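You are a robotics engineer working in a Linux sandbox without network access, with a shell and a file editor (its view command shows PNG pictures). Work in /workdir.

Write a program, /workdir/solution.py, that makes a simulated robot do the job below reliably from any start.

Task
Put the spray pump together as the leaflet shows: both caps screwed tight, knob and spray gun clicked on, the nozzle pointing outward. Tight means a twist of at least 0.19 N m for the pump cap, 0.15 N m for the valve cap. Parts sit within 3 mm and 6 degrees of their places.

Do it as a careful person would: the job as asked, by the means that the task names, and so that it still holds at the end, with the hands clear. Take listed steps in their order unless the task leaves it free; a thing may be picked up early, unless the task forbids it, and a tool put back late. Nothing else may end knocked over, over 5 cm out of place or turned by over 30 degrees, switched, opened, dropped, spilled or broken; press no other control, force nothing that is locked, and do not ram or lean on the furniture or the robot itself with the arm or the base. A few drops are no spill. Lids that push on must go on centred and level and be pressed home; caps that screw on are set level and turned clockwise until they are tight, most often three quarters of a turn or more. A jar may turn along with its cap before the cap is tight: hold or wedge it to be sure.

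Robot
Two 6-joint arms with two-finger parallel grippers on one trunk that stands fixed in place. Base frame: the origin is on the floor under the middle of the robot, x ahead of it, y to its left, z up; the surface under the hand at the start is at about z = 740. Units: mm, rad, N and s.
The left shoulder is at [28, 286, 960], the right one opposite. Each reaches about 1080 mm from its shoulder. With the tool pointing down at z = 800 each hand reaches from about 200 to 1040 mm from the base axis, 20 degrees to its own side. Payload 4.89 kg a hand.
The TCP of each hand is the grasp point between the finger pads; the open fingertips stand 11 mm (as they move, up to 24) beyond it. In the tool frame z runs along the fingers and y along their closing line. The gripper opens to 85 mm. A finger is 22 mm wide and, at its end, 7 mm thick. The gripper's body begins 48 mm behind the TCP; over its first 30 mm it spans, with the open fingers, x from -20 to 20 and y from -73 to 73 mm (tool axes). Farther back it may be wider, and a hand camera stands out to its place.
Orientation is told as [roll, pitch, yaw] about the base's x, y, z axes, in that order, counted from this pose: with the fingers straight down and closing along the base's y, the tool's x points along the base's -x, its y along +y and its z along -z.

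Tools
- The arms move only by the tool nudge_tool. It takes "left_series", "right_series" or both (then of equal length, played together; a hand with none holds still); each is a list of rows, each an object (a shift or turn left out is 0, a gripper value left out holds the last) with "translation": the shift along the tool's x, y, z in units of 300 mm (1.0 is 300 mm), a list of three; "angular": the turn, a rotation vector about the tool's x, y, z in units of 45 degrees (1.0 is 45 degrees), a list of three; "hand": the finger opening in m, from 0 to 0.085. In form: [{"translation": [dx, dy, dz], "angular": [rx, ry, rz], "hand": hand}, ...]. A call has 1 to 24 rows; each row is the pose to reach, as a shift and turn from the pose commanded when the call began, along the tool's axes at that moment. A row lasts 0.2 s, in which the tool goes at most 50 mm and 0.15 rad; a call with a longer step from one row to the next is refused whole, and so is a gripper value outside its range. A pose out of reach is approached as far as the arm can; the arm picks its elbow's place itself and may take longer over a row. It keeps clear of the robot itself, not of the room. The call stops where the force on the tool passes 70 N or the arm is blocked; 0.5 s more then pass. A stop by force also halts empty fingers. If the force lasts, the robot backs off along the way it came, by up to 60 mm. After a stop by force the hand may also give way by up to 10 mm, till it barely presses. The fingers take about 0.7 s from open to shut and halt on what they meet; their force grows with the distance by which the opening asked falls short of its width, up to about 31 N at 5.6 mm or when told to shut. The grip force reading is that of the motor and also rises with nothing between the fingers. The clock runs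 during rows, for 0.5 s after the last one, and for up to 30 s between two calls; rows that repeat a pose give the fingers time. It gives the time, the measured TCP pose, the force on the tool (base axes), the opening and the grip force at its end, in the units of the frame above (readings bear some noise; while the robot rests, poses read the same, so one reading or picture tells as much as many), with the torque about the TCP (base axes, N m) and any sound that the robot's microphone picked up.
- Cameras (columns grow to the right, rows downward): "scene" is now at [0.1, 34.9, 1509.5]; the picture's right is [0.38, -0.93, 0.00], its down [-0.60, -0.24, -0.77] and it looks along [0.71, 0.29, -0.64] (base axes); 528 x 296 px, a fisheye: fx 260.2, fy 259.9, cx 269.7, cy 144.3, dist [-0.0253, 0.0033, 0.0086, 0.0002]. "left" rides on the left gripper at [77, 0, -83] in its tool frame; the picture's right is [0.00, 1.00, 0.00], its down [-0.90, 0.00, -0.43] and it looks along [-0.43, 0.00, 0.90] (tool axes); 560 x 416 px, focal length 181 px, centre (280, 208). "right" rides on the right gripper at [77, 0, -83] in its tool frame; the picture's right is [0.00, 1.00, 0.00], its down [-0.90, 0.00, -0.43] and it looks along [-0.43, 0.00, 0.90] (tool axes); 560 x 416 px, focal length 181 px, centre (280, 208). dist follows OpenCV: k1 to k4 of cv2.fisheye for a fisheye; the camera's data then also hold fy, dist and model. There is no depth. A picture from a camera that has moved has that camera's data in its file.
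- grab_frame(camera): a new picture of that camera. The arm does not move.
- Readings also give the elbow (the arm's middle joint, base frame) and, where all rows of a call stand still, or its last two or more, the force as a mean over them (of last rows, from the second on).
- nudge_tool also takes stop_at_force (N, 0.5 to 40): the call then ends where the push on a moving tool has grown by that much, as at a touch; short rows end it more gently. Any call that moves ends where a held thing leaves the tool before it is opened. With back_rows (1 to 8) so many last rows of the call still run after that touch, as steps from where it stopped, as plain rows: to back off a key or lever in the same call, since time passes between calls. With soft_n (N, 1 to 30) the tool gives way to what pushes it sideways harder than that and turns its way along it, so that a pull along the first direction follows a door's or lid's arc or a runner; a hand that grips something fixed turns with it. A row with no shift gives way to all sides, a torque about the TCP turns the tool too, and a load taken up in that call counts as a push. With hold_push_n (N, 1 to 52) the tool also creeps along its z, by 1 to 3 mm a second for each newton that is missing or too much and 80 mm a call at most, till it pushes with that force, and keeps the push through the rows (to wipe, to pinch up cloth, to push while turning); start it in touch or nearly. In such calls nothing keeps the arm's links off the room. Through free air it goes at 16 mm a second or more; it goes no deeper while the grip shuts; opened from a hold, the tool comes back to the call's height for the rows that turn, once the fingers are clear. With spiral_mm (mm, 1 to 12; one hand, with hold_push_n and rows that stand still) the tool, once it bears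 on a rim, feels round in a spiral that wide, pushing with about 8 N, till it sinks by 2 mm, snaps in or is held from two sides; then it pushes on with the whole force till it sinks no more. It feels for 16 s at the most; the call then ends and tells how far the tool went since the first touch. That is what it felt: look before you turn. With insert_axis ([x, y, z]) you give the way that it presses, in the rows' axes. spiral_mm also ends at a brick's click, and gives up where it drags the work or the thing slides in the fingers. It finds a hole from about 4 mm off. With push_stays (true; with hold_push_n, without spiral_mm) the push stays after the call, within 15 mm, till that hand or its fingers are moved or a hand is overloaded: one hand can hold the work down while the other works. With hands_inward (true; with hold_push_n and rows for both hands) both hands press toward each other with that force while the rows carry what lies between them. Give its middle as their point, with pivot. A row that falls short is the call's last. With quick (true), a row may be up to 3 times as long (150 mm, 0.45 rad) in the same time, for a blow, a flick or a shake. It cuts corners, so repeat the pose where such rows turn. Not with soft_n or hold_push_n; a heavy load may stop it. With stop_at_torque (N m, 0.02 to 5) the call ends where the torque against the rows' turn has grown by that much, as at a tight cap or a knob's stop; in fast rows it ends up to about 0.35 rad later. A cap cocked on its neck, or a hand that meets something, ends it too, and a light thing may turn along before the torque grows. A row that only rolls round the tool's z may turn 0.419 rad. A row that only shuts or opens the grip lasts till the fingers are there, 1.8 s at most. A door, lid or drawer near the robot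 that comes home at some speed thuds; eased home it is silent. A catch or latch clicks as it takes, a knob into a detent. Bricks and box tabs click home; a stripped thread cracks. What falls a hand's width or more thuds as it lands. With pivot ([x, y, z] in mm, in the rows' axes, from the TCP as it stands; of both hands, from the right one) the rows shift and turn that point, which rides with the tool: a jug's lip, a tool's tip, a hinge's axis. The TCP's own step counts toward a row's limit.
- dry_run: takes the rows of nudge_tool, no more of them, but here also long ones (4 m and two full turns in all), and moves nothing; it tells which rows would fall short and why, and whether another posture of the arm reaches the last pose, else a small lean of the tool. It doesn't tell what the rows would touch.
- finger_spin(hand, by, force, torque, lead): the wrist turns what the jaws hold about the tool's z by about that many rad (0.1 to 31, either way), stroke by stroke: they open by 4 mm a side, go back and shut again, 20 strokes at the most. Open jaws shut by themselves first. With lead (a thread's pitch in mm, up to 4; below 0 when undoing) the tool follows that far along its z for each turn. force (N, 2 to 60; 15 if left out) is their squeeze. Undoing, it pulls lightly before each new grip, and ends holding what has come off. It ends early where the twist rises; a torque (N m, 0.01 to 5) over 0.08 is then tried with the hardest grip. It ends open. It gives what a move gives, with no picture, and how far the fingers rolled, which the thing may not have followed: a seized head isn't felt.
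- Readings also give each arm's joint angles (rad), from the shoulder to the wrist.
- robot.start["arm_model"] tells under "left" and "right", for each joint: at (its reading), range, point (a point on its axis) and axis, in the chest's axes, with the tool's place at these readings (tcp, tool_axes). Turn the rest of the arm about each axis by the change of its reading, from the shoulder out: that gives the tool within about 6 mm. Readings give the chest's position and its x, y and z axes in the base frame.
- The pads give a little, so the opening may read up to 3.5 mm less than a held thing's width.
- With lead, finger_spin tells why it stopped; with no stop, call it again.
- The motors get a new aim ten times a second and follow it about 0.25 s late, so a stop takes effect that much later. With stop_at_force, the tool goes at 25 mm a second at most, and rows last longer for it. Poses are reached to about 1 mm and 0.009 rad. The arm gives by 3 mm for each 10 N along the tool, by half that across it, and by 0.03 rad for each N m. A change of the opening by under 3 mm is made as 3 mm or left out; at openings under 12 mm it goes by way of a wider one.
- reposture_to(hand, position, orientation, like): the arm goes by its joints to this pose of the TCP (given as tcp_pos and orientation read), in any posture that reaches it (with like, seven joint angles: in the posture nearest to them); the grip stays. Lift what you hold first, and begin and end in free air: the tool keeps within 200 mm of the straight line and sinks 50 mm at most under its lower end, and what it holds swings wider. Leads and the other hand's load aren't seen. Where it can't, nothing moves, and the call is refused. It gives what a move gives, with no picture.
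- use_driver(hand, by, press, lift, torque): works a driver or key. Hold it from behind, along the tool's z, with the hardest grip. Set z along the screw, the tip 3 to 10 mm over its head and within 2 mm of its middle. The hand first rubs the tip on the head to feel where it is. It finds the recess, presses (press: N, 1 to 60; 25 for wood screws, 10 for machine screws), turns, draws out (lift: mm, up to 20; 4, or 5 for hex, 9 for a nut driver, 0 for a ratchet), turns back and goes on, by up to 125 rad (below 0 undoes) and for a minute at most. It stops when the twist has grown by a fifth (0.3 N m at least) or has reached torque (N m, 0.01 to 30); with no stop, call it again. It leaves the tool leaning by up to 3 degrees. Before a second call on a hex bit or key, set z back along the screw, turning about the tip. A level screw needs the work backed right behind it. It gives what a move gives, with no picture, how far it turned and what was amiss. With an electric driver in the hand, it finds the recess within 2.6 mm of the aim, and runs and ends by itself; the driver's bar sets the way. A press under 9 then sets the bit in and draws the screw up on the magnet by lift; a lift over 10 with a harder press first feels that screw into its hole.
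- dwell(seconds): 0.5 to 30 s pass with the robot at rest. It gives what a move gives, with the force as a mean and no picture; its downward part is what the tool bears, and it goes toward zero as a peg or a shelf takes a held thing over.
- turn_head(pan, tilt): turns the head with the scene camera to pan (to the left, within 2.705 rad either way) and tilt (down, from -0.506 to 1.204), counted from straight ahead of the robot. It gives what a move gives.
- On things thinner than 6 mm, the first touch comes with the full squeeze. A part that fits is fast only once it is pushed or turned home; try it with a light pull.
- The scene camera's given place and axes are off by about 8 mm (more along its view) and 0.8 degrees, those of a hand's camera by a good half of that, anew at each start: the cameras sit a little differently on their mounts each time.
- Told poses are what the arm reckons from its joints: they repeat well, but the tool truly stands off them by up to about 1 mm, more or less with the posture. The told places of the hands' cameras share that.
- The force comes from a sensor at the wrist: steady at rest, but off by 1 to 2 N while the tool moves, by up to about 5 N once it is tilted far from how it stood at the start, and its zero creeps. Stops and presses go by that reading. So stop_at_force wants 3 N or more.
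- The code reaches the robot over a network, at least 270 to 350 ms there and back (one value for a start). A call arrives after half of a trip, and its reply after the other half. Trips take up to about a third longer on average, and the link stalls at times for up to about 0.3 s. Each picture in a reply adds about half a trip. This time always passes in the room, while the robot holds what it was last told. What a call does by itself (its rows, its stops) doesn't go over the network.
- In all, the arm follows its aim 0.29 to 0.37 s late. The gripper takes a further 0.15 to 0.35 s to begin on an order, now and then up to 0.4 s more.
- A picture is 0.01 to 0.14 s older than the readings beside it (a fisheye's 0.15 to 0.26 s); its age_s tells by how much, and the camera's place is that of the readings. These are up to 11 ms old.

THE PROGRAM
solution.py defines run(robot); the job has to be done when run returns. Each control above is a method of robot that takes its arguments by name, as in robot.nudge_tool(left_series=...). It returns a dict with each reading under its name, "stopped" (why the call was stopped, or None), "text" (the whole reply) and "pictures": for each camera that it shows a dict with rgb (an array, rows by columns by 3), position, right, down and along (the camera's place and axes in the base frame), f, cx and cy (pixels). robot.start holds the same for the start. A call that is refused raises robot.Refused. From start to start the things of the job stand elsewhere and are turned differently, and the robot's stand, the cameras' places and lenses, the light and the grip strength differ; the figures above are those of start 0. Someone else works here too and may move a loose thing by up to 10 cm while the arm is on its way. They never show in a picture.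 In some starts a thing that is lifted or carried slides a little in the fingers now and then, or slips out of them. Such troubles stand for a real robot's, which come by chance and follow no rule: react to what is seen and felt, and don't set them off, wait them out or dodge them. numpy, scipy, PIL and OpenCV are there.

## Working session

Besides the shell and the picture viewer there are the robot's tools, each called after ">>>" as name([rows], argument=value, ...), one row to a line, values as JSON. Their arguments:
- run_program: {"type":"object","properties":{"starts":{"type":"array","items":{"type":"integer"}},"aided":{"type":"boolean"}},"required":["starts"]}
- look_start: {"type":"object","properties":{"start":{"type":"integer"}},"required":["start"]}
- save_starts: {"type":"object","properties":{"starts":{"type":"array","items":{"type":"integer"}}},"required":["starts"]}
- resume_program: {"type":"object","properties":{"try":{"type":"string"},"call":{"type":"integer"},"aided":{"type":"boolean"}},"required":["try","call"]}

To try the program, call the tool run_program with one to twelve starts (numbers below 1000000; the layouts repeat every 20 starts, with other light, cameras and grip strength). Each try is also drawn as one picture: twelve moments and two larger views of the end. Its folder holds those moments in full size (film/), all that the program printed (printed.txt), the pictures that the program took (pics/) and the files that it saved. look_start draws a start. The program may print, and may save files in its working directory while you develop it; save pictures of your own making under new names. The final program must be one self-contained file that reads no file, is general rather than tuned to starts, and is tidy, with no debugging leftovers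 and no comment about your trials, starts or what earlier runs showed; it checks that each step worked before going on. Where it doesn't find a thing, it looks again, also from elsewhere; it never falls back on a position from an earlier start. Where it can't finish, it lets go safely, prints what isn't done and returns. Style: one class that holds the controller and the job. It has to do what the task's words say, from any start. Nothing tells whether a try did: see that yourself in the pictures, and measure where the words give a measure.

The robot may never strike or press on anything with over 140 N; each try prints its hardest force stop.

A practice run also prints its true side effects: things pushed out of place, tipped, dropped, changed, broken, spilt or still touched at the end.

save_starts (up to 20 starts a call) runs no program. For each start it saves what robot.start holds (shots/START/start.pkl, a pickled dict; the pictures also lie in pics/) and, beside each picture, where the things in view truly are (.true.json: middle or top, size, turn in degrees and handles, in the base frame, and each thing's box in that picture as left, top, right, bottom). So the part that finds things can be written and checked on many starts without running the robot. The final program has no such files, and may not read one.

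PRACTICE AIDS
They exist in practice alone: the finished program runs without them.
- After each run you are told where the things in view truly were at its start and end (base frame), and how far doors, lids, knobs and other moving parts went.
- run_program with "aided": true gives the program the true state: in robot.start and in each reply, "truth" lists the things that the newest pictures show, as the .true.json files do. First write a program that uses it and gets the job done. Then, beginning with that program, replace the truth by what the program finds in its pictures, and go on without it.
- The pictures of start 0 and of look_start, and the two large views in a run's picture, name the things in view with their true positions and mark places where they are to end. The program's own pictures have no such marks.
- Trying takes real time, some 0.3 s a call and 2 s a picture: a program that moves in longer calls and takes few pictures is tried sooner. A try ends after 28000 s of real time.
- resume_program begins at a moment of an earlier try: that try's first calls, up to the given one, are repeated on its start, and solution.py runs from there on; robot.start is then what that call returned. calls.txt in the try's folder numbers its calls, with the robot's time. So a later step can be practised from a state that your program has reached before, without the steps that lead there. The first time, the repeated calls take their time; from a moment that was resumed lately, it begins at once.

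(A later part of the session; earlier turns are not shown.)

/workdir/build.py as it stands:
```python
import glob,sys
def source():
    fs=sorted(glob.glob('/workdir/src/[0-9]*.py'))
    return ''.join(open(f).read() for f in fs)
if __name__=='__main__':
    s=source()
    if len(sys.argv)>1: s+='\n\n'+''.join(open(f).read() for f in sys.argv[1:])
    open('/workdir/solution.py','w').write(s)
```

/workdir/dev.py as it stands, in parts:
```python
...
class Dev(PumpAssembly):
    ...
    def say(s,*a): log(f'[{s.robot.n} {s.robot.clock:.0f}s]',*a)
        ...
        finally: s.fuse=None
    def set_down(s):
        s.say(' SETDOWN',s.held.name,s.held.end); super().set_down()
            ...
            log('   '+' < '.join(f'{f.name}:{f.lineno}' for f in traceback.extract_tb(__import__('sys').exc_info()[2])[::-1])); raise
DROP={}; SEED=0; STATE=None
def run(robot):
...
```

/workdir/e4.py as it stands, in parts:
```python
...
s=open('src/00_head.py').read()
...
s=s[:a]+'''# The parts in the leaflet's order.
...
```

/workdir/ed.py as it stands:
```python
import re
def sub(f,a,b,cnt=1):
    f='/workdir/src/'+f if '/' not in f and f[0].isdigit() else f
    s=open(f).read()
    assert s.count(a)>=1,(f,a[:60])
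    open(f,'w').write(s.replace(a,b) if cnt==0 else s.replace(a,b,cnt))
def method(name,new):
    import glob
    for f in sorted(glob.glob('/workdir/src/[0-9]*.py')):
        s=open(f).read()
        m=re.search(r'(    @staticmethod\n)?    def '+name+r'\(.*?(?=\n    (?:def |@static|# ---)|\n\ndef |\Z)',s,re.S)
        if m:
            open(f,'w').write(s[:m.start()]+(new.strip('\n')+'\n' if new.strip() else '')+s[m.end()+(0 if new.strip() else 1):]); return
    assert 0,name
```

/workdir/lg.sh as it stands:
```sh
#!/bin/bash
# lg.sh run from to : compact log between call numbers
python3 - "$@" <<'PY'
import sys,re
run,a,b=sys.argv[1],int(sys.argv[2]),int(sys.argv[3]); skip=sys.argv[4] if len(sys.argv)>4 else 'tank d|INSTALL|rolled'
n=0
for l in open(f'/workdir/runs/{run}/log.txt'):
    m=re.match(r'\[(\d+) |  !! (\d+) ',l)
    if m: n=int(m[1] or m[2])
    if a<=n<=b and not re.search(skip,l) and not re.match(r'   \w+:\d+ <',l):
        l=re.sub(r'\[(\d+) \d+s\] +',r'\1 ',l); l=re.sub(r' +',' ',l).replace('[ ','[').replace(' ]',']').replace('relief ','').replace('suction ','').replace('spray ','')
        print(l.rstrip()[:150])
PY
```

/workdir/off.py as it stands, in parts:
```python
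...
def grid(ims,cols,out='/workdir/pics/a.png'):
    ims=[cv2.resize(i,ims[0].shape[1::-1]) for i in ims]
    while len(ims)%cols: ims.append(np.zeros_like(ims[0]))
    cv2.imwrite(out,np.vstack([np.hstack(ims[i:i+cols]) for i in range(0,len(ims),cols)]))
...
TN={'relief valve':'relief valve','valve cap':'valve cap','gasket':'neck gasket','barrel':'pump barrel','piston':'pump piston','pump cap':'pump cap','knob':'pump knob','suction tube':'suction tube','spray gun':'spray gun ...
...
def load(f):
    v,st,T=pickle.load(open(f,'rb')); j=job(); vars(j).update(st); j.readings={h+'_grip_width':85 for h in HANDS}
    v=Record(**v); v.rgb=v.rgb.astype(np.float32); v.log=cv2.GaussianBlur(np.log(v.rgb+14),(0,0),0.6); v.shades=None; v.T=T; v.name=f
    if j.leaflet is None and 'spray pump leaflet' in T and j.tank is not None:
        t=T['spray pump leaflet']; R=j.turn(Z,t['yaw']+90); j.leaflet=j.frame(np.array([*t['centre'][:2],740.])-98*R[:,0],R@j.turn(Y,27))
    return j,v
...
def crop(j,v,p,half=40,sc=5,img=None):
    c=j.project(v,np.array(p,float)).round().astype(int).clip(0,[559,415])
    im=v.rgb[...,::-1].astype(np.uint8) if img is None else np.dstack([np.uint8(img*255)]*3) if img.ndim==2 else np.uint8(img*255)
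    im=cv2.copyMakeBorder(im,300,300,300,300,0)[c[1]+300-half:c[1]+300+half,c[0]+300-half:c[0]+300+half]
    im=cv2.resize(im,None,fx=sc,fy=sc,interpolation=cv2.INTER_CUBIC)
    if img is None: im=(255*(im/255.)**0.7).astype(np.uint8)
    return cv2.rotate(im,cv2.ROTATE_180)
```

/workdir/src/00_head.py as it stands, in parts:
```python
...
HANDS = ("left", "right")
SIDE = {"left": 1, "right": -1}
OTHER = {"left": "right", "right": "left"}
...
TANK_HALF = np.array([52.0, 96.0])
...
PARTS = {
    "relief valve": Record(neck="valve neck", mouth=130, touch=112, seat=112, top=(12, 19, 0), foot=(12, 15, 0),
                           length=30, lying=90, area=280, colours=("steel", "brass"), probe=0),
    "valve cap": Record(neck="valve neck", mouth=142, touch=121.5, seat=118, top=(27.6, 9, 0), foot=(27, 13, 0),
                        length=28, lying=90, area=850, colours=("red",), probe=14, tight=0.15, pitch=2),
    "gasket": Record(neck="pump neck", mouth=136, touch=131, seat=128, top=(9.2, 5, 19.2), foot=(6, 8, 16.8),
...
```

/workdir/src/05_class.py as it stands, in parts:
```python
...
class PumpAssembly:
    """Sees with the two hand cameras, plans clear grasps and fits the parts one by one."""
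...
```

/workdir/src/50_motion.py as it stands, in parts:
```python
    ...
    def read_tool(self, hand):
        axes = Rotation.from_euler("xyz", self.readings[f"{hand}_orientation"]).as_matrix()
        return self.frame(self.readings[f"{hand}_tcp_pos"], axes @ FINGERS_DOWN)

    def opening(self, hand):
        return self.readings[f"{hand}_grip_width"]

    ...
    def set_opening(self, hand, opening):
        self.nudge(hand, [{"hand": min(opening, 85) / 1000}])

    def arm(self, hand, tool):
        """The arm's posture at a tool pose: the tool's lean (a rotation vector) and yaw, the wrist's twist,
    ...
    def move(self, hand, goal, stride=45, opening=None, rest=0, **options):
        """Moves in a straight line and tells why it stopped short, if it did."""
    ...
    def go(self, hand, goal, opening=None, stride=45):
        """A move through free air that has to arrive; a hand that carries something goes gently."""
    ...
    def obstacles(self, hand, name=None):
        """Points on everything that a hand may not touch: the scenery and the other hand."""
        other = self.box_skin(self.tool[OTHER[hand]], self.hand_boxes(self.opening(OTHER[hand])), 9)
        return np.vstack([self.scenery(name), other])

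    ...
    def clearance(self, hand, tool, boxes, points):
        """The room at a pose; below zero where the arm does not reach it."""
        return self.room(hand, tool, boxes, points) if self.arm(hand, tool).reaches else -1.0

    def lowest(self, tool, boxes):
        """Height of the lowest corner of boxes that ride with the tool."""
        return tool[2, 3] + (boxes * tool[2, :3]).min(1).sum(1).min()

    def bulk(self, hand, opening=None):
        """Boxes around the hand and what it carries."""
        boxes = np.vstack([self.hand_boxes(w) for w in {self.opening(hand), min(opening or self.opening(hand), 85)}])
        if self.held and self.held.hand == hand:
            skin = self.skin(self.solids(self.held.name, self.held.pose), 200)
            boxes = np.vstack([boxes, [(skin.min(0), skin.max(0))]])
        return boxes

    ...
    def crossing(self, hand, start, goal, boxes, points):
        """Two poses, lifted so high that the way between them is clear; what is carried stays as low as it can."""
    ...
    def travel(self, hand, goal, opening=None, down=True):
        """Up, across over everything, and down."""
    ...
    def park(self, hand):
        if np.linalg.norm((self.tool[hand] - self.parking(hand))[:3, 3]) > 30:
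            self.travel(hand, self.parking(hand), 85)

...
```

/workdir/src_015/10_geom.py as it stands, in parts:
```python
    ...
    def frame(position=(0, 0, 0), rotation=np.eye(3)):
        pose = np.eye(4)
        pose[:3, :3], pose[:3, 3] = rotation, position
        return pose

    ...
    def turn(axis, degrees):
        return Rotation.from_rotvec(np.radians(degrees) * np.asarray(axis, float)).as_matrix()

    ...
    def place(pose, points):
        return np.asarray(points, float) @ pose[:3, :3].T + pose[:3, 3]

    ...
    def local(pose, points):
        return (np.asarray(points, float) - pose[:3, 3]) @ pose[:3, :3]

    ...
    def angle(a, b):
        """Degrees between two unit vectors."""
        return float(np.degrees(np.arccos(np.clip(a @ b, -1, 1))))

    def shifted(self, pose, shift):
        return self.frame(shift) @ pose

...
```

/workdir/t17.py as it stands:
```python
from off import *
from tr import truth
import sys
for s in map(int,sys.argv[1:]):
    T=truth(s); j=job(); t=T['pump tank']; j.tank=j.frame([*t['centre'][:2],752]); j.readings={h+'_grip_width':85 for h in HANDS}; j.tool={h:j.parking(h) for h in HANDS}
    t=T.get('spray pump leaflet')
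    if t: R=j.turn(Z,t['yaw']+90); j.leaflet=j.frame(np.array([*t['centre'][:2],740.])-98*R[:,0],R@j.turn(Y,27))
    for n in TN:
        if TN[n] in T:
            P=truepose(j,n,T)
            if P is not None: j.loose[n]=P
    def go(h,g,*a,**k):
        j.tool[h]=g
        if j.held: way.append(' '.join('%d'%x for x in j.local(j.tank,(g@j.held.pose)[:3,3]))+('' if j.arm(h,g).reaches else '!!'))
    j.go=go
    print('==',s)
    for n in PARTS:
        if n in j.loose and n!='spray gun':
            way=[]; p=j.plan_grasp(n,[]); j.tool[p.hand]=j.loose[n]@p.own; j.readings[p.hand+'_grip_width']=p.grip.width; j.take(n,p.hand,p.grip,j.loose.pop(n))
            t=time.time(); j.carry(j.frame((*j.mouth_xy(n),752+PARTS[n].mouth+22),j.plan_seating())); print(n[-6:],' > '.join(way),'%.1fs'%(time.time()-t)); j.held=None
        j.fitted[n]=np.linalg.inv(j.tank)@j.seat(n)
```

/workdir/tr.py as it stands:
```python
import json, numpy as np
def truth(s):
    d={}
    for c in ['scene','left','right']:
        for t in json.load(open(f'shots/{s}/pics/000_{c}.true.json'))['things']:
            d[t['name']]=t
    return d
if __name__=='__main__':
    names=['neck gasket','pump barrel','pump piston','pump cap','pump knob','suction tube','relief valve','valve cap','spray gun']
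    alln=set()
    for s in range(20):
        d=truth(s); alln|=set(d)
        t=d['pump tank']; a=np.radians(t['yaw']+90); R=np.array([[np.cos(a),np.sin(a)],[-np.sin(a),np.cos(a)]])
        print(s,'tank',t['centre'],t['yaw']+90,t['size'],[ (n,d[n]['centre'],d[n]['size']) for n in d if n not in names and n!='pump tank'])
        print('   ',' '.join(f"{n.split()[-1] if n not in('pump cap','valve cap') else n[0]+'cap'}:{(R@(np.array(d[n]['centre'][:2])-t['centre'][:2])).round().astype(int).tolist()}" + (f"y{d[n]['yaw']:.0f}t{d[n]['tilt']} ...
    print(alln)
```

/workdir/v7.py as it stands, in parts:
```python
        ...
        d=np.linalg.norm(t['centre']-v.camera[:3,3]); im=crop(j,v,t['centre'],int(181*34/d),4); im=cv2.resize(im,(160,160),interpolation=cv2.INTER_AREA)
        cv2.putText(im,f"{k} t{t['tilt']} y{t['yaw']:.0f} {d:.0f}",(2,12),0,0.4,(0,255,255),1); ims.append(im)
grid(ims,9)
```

```bash
cd /workdir && cat > e11.py <<'E'
from ed import *
method('carry','''
    def peril(self, a, b):
        """How much harm it may do if a part falls on the straight way between two places."""
        x, y, z = self.local(self.tank, np.linspace(a, b, 12)).T
        over_tank = (np.abs(x) < TANK_HALF[0] + 15) & (np.abs(y) < TANK_HALF[1] + 15)
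        harm = (1 + (z / 70) ** 2) * (1 + 1.5 * over_tank + 1.0 * (x < -60)) + 40 * (np.hypot(x, y) < 35)
        return np.linalg.norm(b - a) * harm.mean()

    def carry(self, goal):
        """Takes the held part to a pose over its neck: low over the board, and up only beside the tank."""
        hand, own = self.held.hand, self.held.pose
        boxes, points, part = self.bulk(hand), self.obstacles(hand), self.tool[hand] @ own
        here, there = self.local(self.tank, part[:3, 3]), self.local(self.tank, goal[:3, 3])
        front, flank, back = ((x, 150 * np.sign(here[1])) for x in (-105, 0, 100))
        before, behind = (-105, there[1]), (100, there[1])
        ways = [[before], [front, before], [flank], [front, flank], [behind], [back, behind], [front, back, behind]]
        routes = [[goal]]
        for way, turned in product(ways, (goal, part) if part[2, 2] > 0.99 else (goal,)):
            routes.append([self.frame(self.place(self.tank, (*xy, 0)), turned[:3, :3]) for xy in way]
                          + [self.frame(self.place(self.tank, (*way[-1], there[2])), goal[:3, :3]), goal])

        def risk(route):
            tools = [self.tool[hand]]
            for stop in route:
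                tools += self.crossing(hand, tools[-1], stop @ np.linalg.inv(own), boxes, points)
            feet = [(tool @ own)[:3, 3] for tool in tools]
            return (sum(map(self.peril, feet[:-1], feet[1:])) + 30 * len(route)
                    + 1e5 * sum(not self.arm(hand, tool).reaches for tool in tools[1:]))

        for stop in min(routes, key=risk):
            self.travel(hand, stop @ np.linalg.inv(own), down=stop is goal)
''')
E
python3 e11.py && python3 t17.py 0 3 7 15
```

```text
== 0
 valve 36 -246 92 > -105 -150 92 > -105 66 47 > -105 66 152 > 0 66 152 2.6s
ve cap -124 -82 122 > 0 66 164 2.3s
gasket -155 259 47 > 100 150 47 > 100 150 62 > 100 0 62 > 100 0 158 > 0 0 158 3.2s
barrel -57 135 47 > -105 150 47 > 100 150 47 > 100 150 62 > 100 0 62 > 100 0 162 > 0 0 162 1.7s
piston 60 290 47 > 100 150 47 > 100 150 62 > 100 0 62 > 100 0 174 > 0 0 174 2.1s
mp cap 107 74 182 > 0 0 205 2.9s
knob -105 -356 77 > 0 -150 77 > 0 -150 205 > 0 0 205 3.2s
n tube 60 -199 92 > 0 -66 154 1.6s
== 3
 valve -43 -369 47 > -105 66 47 > -105 66 152 > 0 66 152 2.8s
ve cap 12 -141 47 > -105 -150 47 > -105 -150 77 > -105 66 77 > -105 66 164 > 0 66 164 2.1s
gasket -123 96 47 > -105 0 47 > -105 0 158 > 0 0 158 2.7s
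barrel 94 154 47 > 100 0 47 > 100 0 162 > 0 0 162 1.8s
piston 60 290 47 > 100 0 47 > 100 0 174 > 0 0 174 2.2s
mp cap -108 329 47 > 100 150 47 > 100 150 92 > 100 0 92 > 100 0 205 > 0 0 205 3.1s
knob -42 -235 152 > 0 0 205 3.0s
n tube 60 -200 92 > 0 -66 154 1.6s
== 7
 valve -43 -245 47 > -105 -150 47 > -105 66 47 > -105 66 152 > 0 66 152 2.7s
ve cap 45 -158 94 > -105 -150 94 > -105 66 64 > -105 66 164 > 0 66 164 2.5s
gasket 100 -10 55 > 100 0 55 > 100 0 158 > 0 0 158 3.2s
barrel -40 388 47 > -105 150 47 > 100 150 47 > 100 0 47 > 100 0 162 > 0 0 162 2.9s
piston 60 290 47 > 100 0 47 > 100 0 174 > 0 0 174 2.2s
mp cap -152 353 47 > 100 150 47 > 100 150 122 > 100 0 122 > 100 0 205 > 0 0 205 3.2s
knob -42 -297 77 > 0 -150 77 > 0 -150 205 > 0 0 205 2.9s
n tube 60 -200 92 > 0 -66 154 1.6s
== 15
 valve 102 -254 137 > 0 66 152 2.2s
ve cap -134 -272 47 > -105 66 47 > -105 66 164 > 0 66 164 2.6s
gasket 20 171 62 > 100 150 62 > 100 0 62 > 100 0 158 > 0 0 158 2.2s
barrel 22 369 47 > -105 150 47 > -105 150 62 > 100 150 62 > 100 0 47 > 100 0 162 > 0 0 162 2.4s
piston 60 290 62 > 100 0 62 > 100 0 174 > 0 0 174 2.1s
mp cap 107 154 92 > 100 0 92 > 100 0 205 > 0 0 205 2.9s
knob 3 -341 92 > 0 -150 92 > 0 -150 205 > 0 0 205 2.9s
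n tube 60 -199 92 > 0 -66 154 1.6s
```

```bash
cd /workdir && python3 build.py && python3 lint.py && grep -n "def peril\|def crossing\|def hollowness\|def find_leaflet\|def best_views" src/*.py && cat opt.py && ls runs | tail -3
```

```text
unused: set()
src/30_tank.py:94:    def find_leaflet(self, views):
src/40_parts.py:170:    def hollowness(self, name, pose, views):
src/40_parts.py:224:    def best_views(self, name, pose, views, others):
src/50_motion.py:168:    def crossing(self, hand, start, goal, boxes, points):
src/70_job.py:23:    def peril(self, a, b):
DROP={n:0.4 for n in PARTS}
015_start5
015_start6
015_start7
```

```bash
cd /workdir && python3 - <<'E'
from ed import *
sub('dev.py','''    def set_down(s):''','''    def toss(s,lo,hi):
        h,n=s.held.hand,s.held.name; s.park(OTHER[h]); boxes=s.bulk(h,s.opening(h)+25); pts=s.obstacles(h); best=None
        for _ in range(400):
            tilt=RNG.uniform(lo,hi); ax=(s.tool[h]@s.held.pose)[:3,2]; y=s.tool[h][:3,1]
            k=min(np.arange(-110,111,5),key=lambda a:abs(s.angle(s.turn(y,a)@ax,Z)-tilt)+0.05*abs(a)+RNG.random())
            t=s.frame((0,0,0),s.turn(Z,RNG.uniform(0,360))@s.turn(y,k)@s.tool[h][:3,:3])
            if s.angle(t[:3,2],-Z)>80: continue
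            t=s.shifted(t,s.place(s.tank,(RNG.uniform(-60,90),SIDE[h]*RNG.uniform(130,320),0))-(t@s.held.pose)[:3,3])
            t=s.shifted(t,max(s.tank[2,3]+8-s.lowest(t,boxes),s.tank[2,3]+80-s.arm(h,t).housings[:,2].min())*Z)
            if abs(s.arm(h,t).twist)<110 and min(s.clearance(h,s.shifted(t,u*Z),boxes,pts) for u in (0,40,80,120))>15:
                c=(t@s.held.pose)[2,3]
                if best is None or c<best[0]: best=(c,t)
                if RNG.random()<0.2: break
        if best is None: return
        s.travel(h,best[1]); p=s.tool[h]@s.held.pose; s.say(' TOSS',n,s.local(s.tank,p[:3,3]),'tilt %.0f'%s.angle(p[:3,2],Z))
        s.set_opening(h,s.opening(h)+25); s.loose[n]=p; s.doubtful.add(n); s.held=None; s.go(h,s.shifted(s.tool[h],120*Z)); raise RuntimeError('tossed')
    def insert(s):
        n=s.held.name; s.tossed=getattr(s,'tossed',set())
        if n not in s.tossed:
            s.tossed.add(n)
            if RNG.random()<TOSS.get(n,0): s.toss(60,90)
        super().insert()
    def hand_over(s):
        n=s.held.name; s.flips=getattr(s,'flips',set())
        if n not in s.flips:
            s.flips.add(n)
            if RNG.random()<FLIP.get(n,0): s.toss(155,180)
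        super().hand_over()
    def set_down(s):''')
sub('dev.py','DROP={};','DROP={}; TOSS={}; FLIP={};')
E
cat > opt.py <<'E'
TOSS={n:0.5 for n in PARTS}
FLIP={n:0.5 for n in ('relief valve','valve cap','gasket','pump cap','knob','barrel')}
E
python3 build.py dev.py opt.py && python3 lint.py
```

```text
unused: set()
```

>>> run_program(starts=[21,22,24,25,28,29], aided=true)

```text
start 21: the program ran to its end; ended at 741 s after 249 calls; force stops 0; side effects: none; picture: runs/016_start21/film.png
truly, at the start (base frame, mm): neck gasket middle [397.0, 12.0, 758.0], turned -149.0 degrees; pump barrel middle [367.0, 434.0, 806.0], turned 5.0 degrees; pump piston middle [595.0, 410.0, 819.0], turned -90.0 degrees; suction tube middle [595.0, -80.0, 820.0], turned -90.0 degrees; relief valve middle [530.0, -115.0, 767.0], turned 102.0 degrees; pump cap middle [379.0, 289.0, 772.0], turned 69.0 degrees; pump knob middle [434.0, -212.0, 769.0], turned -145.0 degrees; spray gun middle [509.0, -243.0, 764.0], turned -66.0 degrees; valve cap middle [429.0, -49.0, 766.0], turned -179.0 degrees; pump tank middle [535.0, 120.0, 820.0], turned -90.0 degrees; spray pump leaflet middle [836.0, 165.0, 873.0], turned -91.0 degrees; spray pump board middle [515.0, 120.0, 776.0], turned -90.0 degrees
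truly, at the end (base frame, mm): neck gasket middle [554.0, 105.0, 885.0], turned -139.0 degrees; pump barrel middle [367.0, 434.0, 806.0], turned 5.0 degrees; pump piston middle [595.0, 410.0, 819.0], turned -90.0 degrees; suction tube middle [595.0, -80.0, 820.0], turned -90.0 degrees; pump cap middle [379.0, 289.0, 772.0], turned 69.0 degrees; pump knob middle [434.0, -212.0, 769.0], turned -145.0 degrees; spray gun middle [509.0, -243.0, 764.0], turned -66.0 degrees; valve cap middle [536.0, 185.0, 884.0], turned -159.0 degrees
gasket: it stands too high
gasket: there is no room to grasp it
gasket: there is no room to grasp it
gasket: there is no room to grasp it
gasket: there is no room to grasp it
gasket: it was not found
gasket: there is no room to grasp it
gasket: there is no room to grasp it
Not done: gasket, barrel, piston, pump cap, knob, suction tube, spray gun

start 22: the program ran to its end; ended at 1320 s after 526 calls; force stops 0; side effects: none; picture: runs/016_start22/film.png
truly, at the start (base frame, mm): neck gasket middle [460.0, 177.0, 758.0], turned -80.0 degrees; pump barrel middle [458.0, -49.0, 806.0], turned -73.0 degrees; pump piston middle [645.0, 260.0, 819.0], turned -90.0 degrees; suction tube middle [645.0, -230.0, 820.0], turned -90.0 degrees; relief valve middle [632.0, -344.0, 767.0], turned -176.0 degrees; pump cap middle [431.0, 58.0, 772.0], turned -133.0 degrees; pump knob middle [620.0, -289.0, 769.0], turned -97.0 degrees; spray gun middle [695.0, -376.0, 764.0], turned 45.0 degrees; valve cap middle [451.0, -167.0, 766.0], turned -99.0 degrees; pump tank middle [585.0, -30.0, 820.0], turned -90.0 degrees; spray pump board middle [565.0, -30.0, 776.0], turned -90.0 degrees; spray pump leaflet middle [887.0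, -56.0, 873.0], turned -85.0 degrees
truly, at the end (base frame, mm): pump piston middle [585.0, -30.0, 867.0], turned -158.0 degrees; pump cap middle [585.0, -31.0, 888.0], turned -134.0 degrees; pump knob middle [585.0, -30.0, 938.0], turned 144.0 degrees; spray gun middle [583.0, -115.0, 899.0], turned -91.0 degrees; valve cap middle [587.0, 35.0, 884.0], turned 88.0 degrees
relief valve: tossed
valve cap: tossed
valve cap: tossed
barrel: tossed
piston: tossed
knob: tossed
The spray pump is put together.

start 24: the program ran to its end; ended at 2621 s after 903 calls; force stops 0; side effects: none; picture: runs/016_start24/film.png
truly, at the start (base frame, mm): neck gasket middle [546.0, 415.0, 758.0], turned -10.0 degrees; pump barrel middle [351.0, 347.0, 806.0], turned 99.0 degrees; pump piston middle [545.0, 360.0, 819.0], turned -90.0 degrees; suction tube middle [545.0, -130.0, 820.0], turned -90.0 degrees; relief valve middle [377.0, -160.0, 767.0], turned 122.0 degrees; pump cap middle [382.0, 437.0, 772.0], turned -10.0 degrees; pump knob middle [384.0, -218.0, 769.0], turned 95.0 degrees; spray gun middle [447.0, -269.0, 764.0], turned -105.0 degrees; valve cap middle [617.0, -241.0, 766.0], turned -73.0 degrees; spray pump leaflet middle [798.0, 142.0, 873.0], turned -95.0 degrees; pump tank middle [485.0, 70.0, 820.0], turned -90.0 degrees
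truly, at the end (base frame, mm): pump piston middle [484.0, 70.0, 867.0], turned -130.0 degrees; pump cap middle [484.0, 70.0, 888.0], turned -70.0 degrees; pump knob middle [484.0, 70.0, 938.0], turned 115.0 degrees; spray gun middle [482.0, -14.0, 899.0], turned -92.0 degrees; valve cap middle [485.0, 136.0, 884.0], turned -69.0 degrees
valve cap: the right hand did not get where it was sent
gasket: the left hand did not get where it was sent
suction tube: tossed
spray gun: tossed
spray gun: there is no room to grasp it
spray gun: it could not be grasped
spray gun: there is no room to grasp it
The spray pump is put together.

start 25: the program ran to its end; ended at 1257 s after 485 calls; force stops 0; side effects: none; picture: runs/016_start25/film.png
truly, at the start (base frame, mm): neck gasket middle [660.0, 300.0, 758.0], turned -172.0 degrees; pump barrel middle [761.0, 417.0, 806.0], turned -67.0 degrees; pump piston middle [695.0, 360.0, 819.0], turned -90.0 degrees; suction tube middle [695.0, -130.0, 820.0], turned -90.0 degrees; relief valve middle [627.0, -141.0, 767.0], turned -19.0 degrees; pump cap middle [482.0, 74.0, 772.0], turned -18.0 degrees; pump knob middle [606.0, -248.0, 769.0], turned -31.0 degrees; spray gun middle [712.0, -204.0, 764.0], turned 99.0 degrees; valve cap middle [486.0, -167.0, 766.0], turned 142.0 degrees; pump tank middle [635.0, 70.0, 820.0], turned -90.0 degrees; spray pump board middle [615.0, 70.0, 776.0], turned -90.0 degrees; spray pump leaflet middle [939.0, -9.0, 873.0], turned -78.0 degrees
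truly, at the end (base frame, mm): pump piston middle [635.0, 71.0, 867.0], turned -140.0 degrees; pump cap middle [635.0, 70.0, 888.0], turned -20.0 degrees; pump knob middle [635.0, 71.0, 938.0], turned -3.0 degrees; spray gun middle [632.0, -14.0, 899.0], turned -92.0 degrees; valve cap middle [638.0, 136.0, 884.0], turned -20.0 degrees
relief valve: tossed
valve cap: tossed
valve cap: tossed
barrel: tossed
piston: tossed
The spray pump is put together.

start 28: the program ran to its end; ended at 1336 s after 578 calls; force stops 0; side effects: pump gasket on the floor; picture: runs/016_start28/film.png
truly, at the start (base frame, mm): neck gasket middle [612.0, 296.0, 758.0], turned -16.0 degrees; pump barrel middle [766.0, 63.0, 806.0], turned -44.0 degrees; pump piston middle [695.0, 310.0, 819.0], turned -90.0 degrees; suction tube middle [695.0, -180.0, 820.0], turned -90.0 degrees; relief valve middle [721.0, -274.0, 767.0], turned 111.0 degrees; pump cap middle [639.0, 202.0, 772.0], turned -132.0 degrees; pump knob middle [529.0, -254.0, 769.0], turned 142.0 degrees; spray gun middle [627.0, -247.0, 764.0], turned 12.0 degrees; valve cap middle [519.0, -164.0, 766.0], turned 66.0 degrees; pump tank middle [635.0, 20.0, 820.0], turned -90.0 degrees; spray pump board middle [615.0, 20.0, 776.0], turned -90.0 degrees
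truly, at the end (base frame, mm): pump barrel middle [766.0, 63.0, 806.0], turned -44.0 degrees; pump piston middle [695.0, 310.0, 819.0], turned -90.0 degrees; suction tube middle [695.0, -180.0, 820.0], turned -90.0 degrees; pump cap middle [639.0, 202.0, 772.0], turned -132.0 degrees; pump knob middle [529.0, -254.0, 769.0], turned 142.0 degrees; spray gun middle [627.0, -247.0, 764.0], turned 12.0 degrees; valve cap middle [638.0, 85.0, 884.0], turned 28.0 degrees
gasket: tossed
gasket: it was not found
gasket: it was not found
gasket: it was not found
gasket: it was not found
gasket: it was not found
gasket: it was not found
gasket: it was not found
Not done: gasket, barrel, piston, pump cap, knob, suction tube, spray gun

start 29: the program ran to its end; ended at 1242 s after 468 calls; force stops 0; side effects: none; picture: runs/016_start29/film.png
truly, at the start (base frame, mm): neck gasket middle [760.0, 76.0, 758.0], turned -136.0 degrees; pump barrel middle [472.0, 22.0, 806.0], turned 131.0 degrees; pump piston middle [695.0, 260.0, 819.0], turned -90.0 degrees; suction tube middle [695.0, -230.0, 820.0], turned -90.0 degrees; relief valve middle [733.0, -369.0, 767.0], turned 154.0 degrees; pump cap middle [589.0, 327.0, 772.0], turned -147.0 degrees; pump knob middle [615.0, -267.0, 769.0], turned 76.0 degrees; spray gun middle [631.0, -365.0, 764.0], turned -121.0 degrees; valve cap middle [480.0, -346.0, 766.0], turned -59.0 degrees; pump tank middle [635.0, -30.0, 820.0], turned -90.0 degrees; spray pump leaflet middle [931.0, -121.0, 873.0], turned -83.0 degrees; spray pump board middle [615.0, -30.0, 776.0], turned -90.0 degrees
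truly, at the end (base frame, mm): pump piston middle [635.0, -31.0, 867.0], turned -123.0 degrees; pump cap middle [635.0, -31.0, 888.0], turned 155.0 degrees; pump knob middle [635.0, -31.0, 938.0], turned 123.0 degrees; spray gun middle [631.0, -115.0, 899.0], turned -92.0 degrees; valve cap middle [638.0, 35.0, 884.0], turned -51.0 degrees
barrel: tossed
pump cap: tossed
knob: tossed
The spray pump is put together.
```

```bash
cd /workdir; S='tank d|INSTALL|rolled|search (piston|suction|knob|spray|barrel|pump)'; grep -n "INSTALL gasket" runs/016_start21/log.txt | head -1; ./lg.sh 016_start21 115 200 "$S" | head -40; echo; grep -B6 -A1 "did not get" runs/016_start24/log.txt | cut -c1-200
```

```text
53:[138 377s] INSTALL gasket
120 press 6 {} F [0.6, -0.7, 2.3]
 !! 122 347.9 the twist at the wrist rose to the torque asked for
128 TIGHT 0.29 valve cap 4
133 touch [-0.1 0.1 11.5] F [0.3, 0.0, 0.4]
133 rise -0.5 valve cap
138 inspect valve cap [-1.7 66.6 118.] err [-2.1 -0. 1.2] tilt 0.0/0 [870.0, 898.0] 0.91 0.75
138 plan gasket right top 0 yaw 45 [-0. -0. 0.] room 25.0 open 25.2
146 take gasket right w 9.3 [0.1 -19.2 29.5] err [0.4 -0.7 0.4] tilt 0.2/3
151 held gasket [0.1 0.2 0.9] w 9.3 d [-0.3 0.7 0.1] 1.5 err [0.2 0.1 1.2] tilt 1.6/3
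154 feel True foot [-0.7 0.8 128.2] F [-0.6, 1.2, 0.6] [880.0, 893.0]
159 touch [-0.1 -0.4 22.8] F [0.0, 0.2, 1.6]
159 rise 10.8 gasket
PRINT gasket: it stands too high
165 search gasket 2 merit 0.73 0.87 0.71 [13.8 -12.1 134.1] err [-1.1 -0.4 4.3] tilt 70.6/69 6.5s
165 plan gasket right None -36 yaw -28 [24.7 25.4 -0.] room 2.5 open 25.2
167 search gasket 3 merit 0.72 0.88 0.68 [14.9 -12. 131.7] err [0.1 -0.4 1.8] tilt 70.9/69 11.2s
167 REPLAN gasket 1
PRINT gasket: there is no room to grasp it
172 search gasket 2 merit 0.67 0.88 0.76 [13.9 -11.5 130.8] err [-1. 0.2 1.1] tilt 69.9/69 8.4s
PRINT gasket: there is no room to grasp it
176 search gasket 2 merit 0.58 0.88 0.72 [13.8 -11.4 132.3] err [-1. 0.3 2.5] tilt 70.1/69 8.4s
176 search gasket 2 merit 0.58 0.88 0.72 [13.8 -11.4 132.3] err [-1. 0.3 2.5] tilt 70.1/69 7.9s
PRINT gasket: there is no room to grasp it
180 search gasket 2 merit 0.52 0.89 0.78 [14.1 -11.5 130.8] err [-0.8 0.2 1.] tilt 70.2/69 8.3s
180 search gasket 2 merit 0.52 0.89 0.78 [14.1 -11.5 130.8] err [-0.8 0.2 1.] tilt 70.2/69 8.1s
PRINT gasket: there is no room to grasp it
184 search gasket 2 merit 0.44 0.90 0.77 [13.7 -11.8 131.5] err [-1.1 -0.1 1.7] tilt 70.3/69 7.7s
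184 search gasket 2 merit 0.44 0.90 0.77 [13.7 -11.8 131.5] err [-1.1 -0.1 1.7] tilt 70.3/69 7.9s

[86 226s]  plan valve cap right top 0 yaw 0 [-0. -0.  0.] room 25.0 open 47.6
[94 241s]  take valve cap right w 27.5 [-0.3 -0.  33. ] err [-0.3  0.1 -0.9] tilt 0.2/0
  !! 97 247.8 right hand out of reach, approached as far as the arm can: row 2 (row 2: the arm would meet the robot's body; short by 4.0 mm and 0.0 rad)
  !! 98 249.0 right hand out of reach, approached as far as the arm can: row 1 (row 1: the arm would meet the robot's body; short by 12.0 mm and 0.0 rad)
  !! 99 250.1 right hand out of reach, approached as far as the arm can: row 1 (row 1: the arm would meet the robot's body; short by 12.0 mm and 0.0 rad)
   go:943 < travel:1056 < toss:1810 < insert:1816 < install:1646 < install:1839
PRINT valve cap: the right hand did not get where it was sent
[99 250s]  SETDOWN valve cap top
--
[163 442s]  plan gasket left top 0 yaw 45 [-0.  0.  0.] room 13.0 open 25.2
[171 455s]  take gasket left w 9.5 [  0.3 -19.2  28.4] err [-0.8 -0.2 -1.6] tilt 0.0/5
  !! 174 464.2 left hand out of reach, approached as far as the arm can: row 7 (row 7: the arm would meet the robot's body; short by 12.0 mm and 0.0 rad)
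  !! 175 465.6 left hand out of reach, approached as far as the arm can: row 1 (row 1: the arm would meet the robot's body; short by 12.0 mm and 0.0 rad)
  !! 176 466.8 left hand out of reach, approached as far as the arm can: row 1 (row 1: the arm would meet the robot's body; short by 12.0 mm and 0.0 rad)
   go:943 < travel:1056 < toss:1810 < insert:1816 < install:1646 < install:1839
PRINT gasket: the left hand did not get where it was sent
[176 467s]  SETDOWN gasket top
```

```bash
cd /workdir && sed -n 146,162p runs/016_start21/calls.txt | cut -c1-260; ls runs/016_start21/film; cat > v10.py <<'E'
from off import *
import sys
run,n=sys.argv[1],sys.argv[2]; ims=[]
for k in sys.argv[3:]:
    f=glob.glob(f'runs/{run}/{int(k):04d}_*.pkl')
    if not f: continue
    j,v=load(f[0]); t=v.T[TN[n]]
    d=np.linalg.norm(t['centre']-v.camera[:3,3]); im=crop(j,v,t['centre'],int(181*max(60,PARTS[n].length*0.8)/d),4); im=cv2.resize(im,(320,320),interpolation=cv2.INTER_AREA)
    cv2.putText(im,f"{k} t{t['tilt']} y{t['yaw']:.0f} {d:.0f}",(2,12),0,0.45,(0,255,255),1); ims.append(im)
grid(ims,min(4,len(ims)))
E
python3 v10.py 016_start21 gasket 145 151 163 165 167
```

```text
146 390.5 s nudge_tool
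147 394.7 s nudge_tool
148 396.9 s nudge_tool
149 399.1 s nudge_tool
150 401.3 s nudge_tool
151 401.6 s grab_frame
152 403.8 s nudge_tool
153 405.6 s nudge_tool
154 407.9 s nudge_tool
155 410.1 s nudge_tool
156 411.7 s nudge_tool
157 413.7 s nudge_tool
158 415.4 s nudge_tool
159 417.2 s nudge_tool
160 419.0 s nudge_tool
161 420.7 s nudge_tool
162 423.1 s nudge_tool
00_0s.png
01_29s.png
02_51s.png
03_79s.png
04_129s.png
05_159s.png
06_208s.png
07_248s.png
08_348s.png
09_436s.png
10_540s.png
11_741s.png
```

View /workdir/pics/a.png

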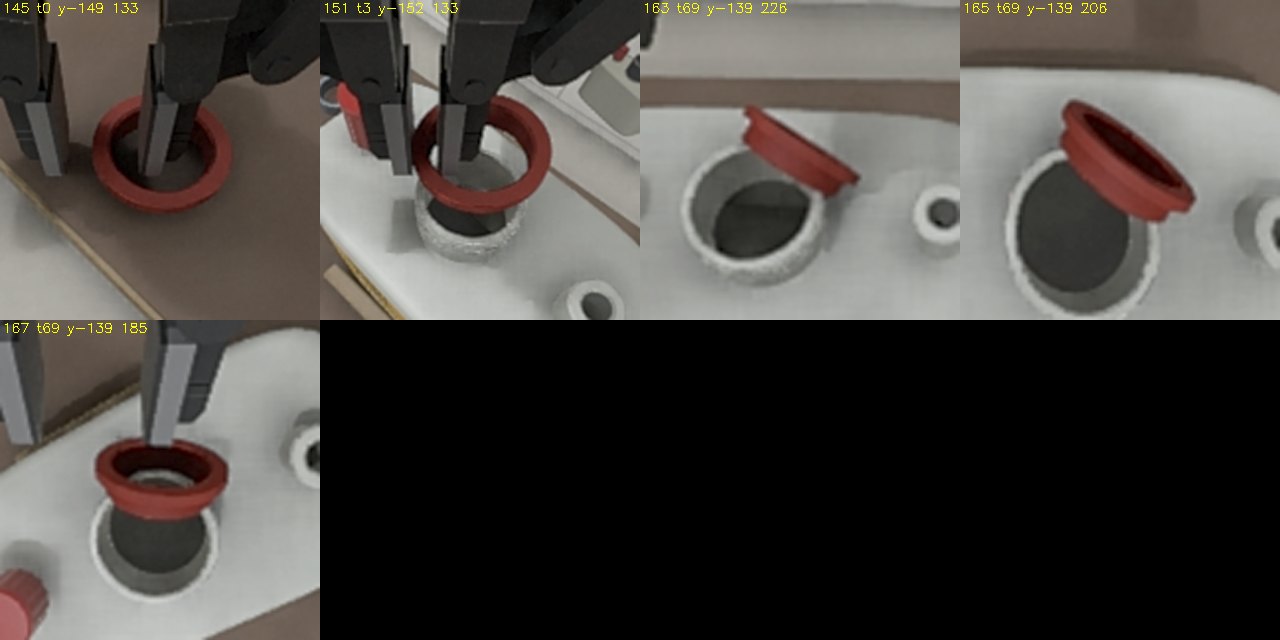

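```bash
cd /workdir && cat > opt.py <<'E'
def run(robot):
    j=PumpAssembly.__new__(PumpAssembly); j.robot=robot; j.readings=dict(robot.start); j.clicked=False; j.held=None
    j.tool={h:j.read_tool(h) for h in HANDS}; h='right'
    def show(tag):
        r=robot.grab_frame(camera=h); t=[t for t in r['truth'] if t['name']=='neck gasket']
        _print(tag,j.tool[h][:3,3],j.opening(h),j.readings[h+'_wrist_force'],[(x['centre'],x['tilt']) for x in t])
    show('start')
    j.set_opening(h,j.opening(h)+7); show('open')
    j.move(h,j.shifted(j.tool[h],22*Z),12); show('up')
    j.move(h,j.shifted(j.tool[h],20*Z),12); show('up2')
E
python3 build.py dev.py opt.py
```

```text
(no output)
```

>>> resume_program(try="016_start21", call=154, aided=true)

```text
start 21: the program ran to its end; ended at 415 s after 7 calls; force stops 0; side effects: none; picture: runs/017_start21/film.png
truly, at the start (base frame, mm): neck gasket middle [397.0, 12.0, 758.0], turned -149.0 degrees; pump barrel middle [367.0, 434.0, 806.0], turned 5.0 degrees; pump piston middle [595.0, 410.0, 819.0], turned -90.0 degrees; suction tube middle [595.0, -80.0, 820.0], turned -90.0 degrees; relief valve middle [530.0, -115.0, 767.0], turned 102.0 degrees; pump cap middle [379.0, 289.0, 772.0], turned 69.0 degrees; pump knob middle [434.0, -212.0, 769.0], turned -145.0 degrees; spray gun middle [509.0, -243.0, 764.0], turned -66.0 degrees; valve cap middle [429.0, -49.0, 766.0], turned -179.0 degrees; pump tank middle [535.0, 120.0, 820.0], turned -90.0 degrees; spray pump leaflet middle [836.0, 165.0, 873.0], turned -91.0 degrees; spray pump board middle [515.0, 120.0, 776.0], turned -90.0 degrees
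truly, at the end (base frame, mm): neck gasket middle [535.0, 119.0, 886.0], turned -157.0 degrees; pump barrel middle [367.0, 434.0, 806.0], turned 5.0 degrees; pump piston middle [595.0, 410.0, 819.0], turned -90.0 degrees; suction tube middle [595.0, -80.0, 820.0], turned -90.0 degrees; relief valve middle [537.0, 184.0, 879.0], turned 167.0 degrees; pump cap middle [379.0, 289.0, 772.0], turned 69.0 degrees; pump knob middle [434.0, -212.0, 769.0], turned -145.0 degrees; spray gun middle [509.0, -243.0, 764.0], turned -66.0 degrees; valve cap middle [538.0, 185.0, 884.0], turned -159.0 degrees; pump tank middle [535.0, 119.0, 820.0], turned -92.0 degrees; spray pump board middle [515.0, 120.0, 776.0], turned -90.0 degrees; spray pump leaflet middle [836.0, 165.0, 873.0], turned -91.0 degrees; tile scrubber board middle [482.0, 120.0, 522.0], turned -90.0 degrees
start [522.7 134.1 911.4] 9.3 [-0.6, 1.2, 0.6] [([535.0, 121.0, 887.0], 1)]
open [522.6 134.4 911.8] 16.1 [-0.6, 2.1, 0.9] [([537.0, 119.0, 887.0], 1)]
up [523.1 133.6 933.3] 16.1 [0.3, 0.6, 0.1] [([535.0, 119.0, 886.0], 0)]
up2 [523.2 133.6 954. ] 16.1 [0.1, 0.5, -0.6] [([535.0, 119.0, 886.0], 0)]
```

```bash
cd /workdir && cat > opt.py <<'E'
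def run(robot):
    j=PumpAssembly.__new__(PumpAssembly); j.robot=robot; j.readings=dict(robot.start); j.clicked=False; j.held=None
    j.tool={h:j.read_tool(h) for h in HANDS}; h='right'
    _print(robot.start['text'][:900])
    def show(tag):
        r=robot.grab_frame(camera=h); t=[t for t in r['truth'] if t['name']=='neck gasket']
        _print(tag,j.tool[h][:3,3],j.opening(h),j.readings[h+'_wrist_force'],[(x['centre'],x['tilt']) for x in t])
    show('start'); show('again')
E
python3 build.py dev.py opt.py
```

```text
(no output)
```

>>> resume_program(try="016_start21", call=156, aided=true)

```text
start 21: the program ran to its end; ended at 413 s after 2 calls; force stops 0; side effects: pump gasket is still touched; picture: runs/018_start21/film.png
truly, at the start (base frame, mm): neck gasket middle [397.0, 12.0, 758.0], turned -149.0 degrees; pump barrel middle [367.0, 434.0, 806.0], turned 5.0 degrees; pump piston middle [595.0, 410.0, 819.0], turned -90.0 degrees; suction tube middle [595.0, -80.0, 820.0], turned -90.0 degrees; relief valve middle [530.0, -115.0, 767.0], turned 102.0 degrees; pump cap middle [379.0, 289.0, 772.0], turned 69.0 degrees; pump knob middle [434.0, -212.0, 769.0], turned -145.0 degrees; spray gun middle [509.0, -243.0, 764.0], turned -66.0 degrees; valve cap middle [429.0, -49.0, 766.0], turned -179.0 degrees; pump tank middle [535.0, 120.0, 820.0], turned -90.0 degrees; spray pump leaflet middle [836.0, 165.0, 873.0], turned -91.0 degrees; spray pump board middle [515.0, 120.0, 776.0], turned -90.0 degrees
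truly, at the end (base frame, mm): neck gasket middle [537.0, 118.0, 907.0], turned -156.0 degrees; pump barrel middle [367.0, 434.0, 806.0], turned 5.0 degrees; pump piston middle [595.0, 410.0, 819.0], turned -90.0 degrees; suction tube middle [595.0, -80.0, 820.0], turned -90.0 degrees; pump cap middle [379.0, 289.0, 772.0], turned 69.0 degrees; pump knob middle [434.0, -212.0, 769.0], turned -145.0 degrees; spray gun middle [509.0, -243.0, 764.0], turned -66.0 degrees; valve cap middle [536.0, 185.0, 884.0], turned -159.0 degrees; pump tank middle [535.0, 119.0, 820.0], turned -91.0 degrees; spray pump board middle [515.0, 120.0, 776.0], turned -90.0 degrees; spray pump leaflet middle [836.0, 165.0, 873.0], turned -91.0 degrees; tile scrubber board middle [482.0, 120.0, 522.0], turned -90.0 degrees
clock: 411.7
left_tcp_pos: [495.2, 520.7, 1093.0]
left_orientation: [-0.004, 0.0, -0.004]
left_wrist_force: [0.5, 0.8, 0.2]
left_ft_torque: [-0.1, 0.07, -0.01]
left_grip_width: 85.2
left_grasp_force: 0.2
left_joint angles: [-0.534, -0.148, 0.0, 1.834, 1.684, 1.567, -0.538]
left_elbow: [9.0, 382.0, 1379.8]
right_tcp_pos: [523.2, 133.5, 932.8]
right_orientation: [0.031, 0.002, 0.732]
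right_wrist_force: [0.2, 0.1, -0.6]
right_ft_torque: [0.0, 0.01, 0.0]
right_grip_width: 16.1
right_grasp_force: 0.1
right_joint angles: [0.677, 0.602, 0.0, 1.321, 1.92, 1.539, -0.056]
right_elbow: [243.0, -264.0, 1310.1]
right joints allow a turn about the tool's z of: [2.967, -2.967]
chest position: [-0.1, 0.1, 960.1]
chest axes: [[1.0, 0.0, 0.0], [0.0, 1.0, 0.0], [0.0, 0.0, 1.0]]
head pan, tilt: [0.047, 0.845]
start [523.2 133.5 932.8] 16.1 [0.2, 0.1, -0.6] [([537.0, 118.0, 907.0], 4)]
again [523.2 133.5 932.8] 16.1 [0.2, 0.1, -0.6] [([537.0, 118.0, 907.0], 4)]
```

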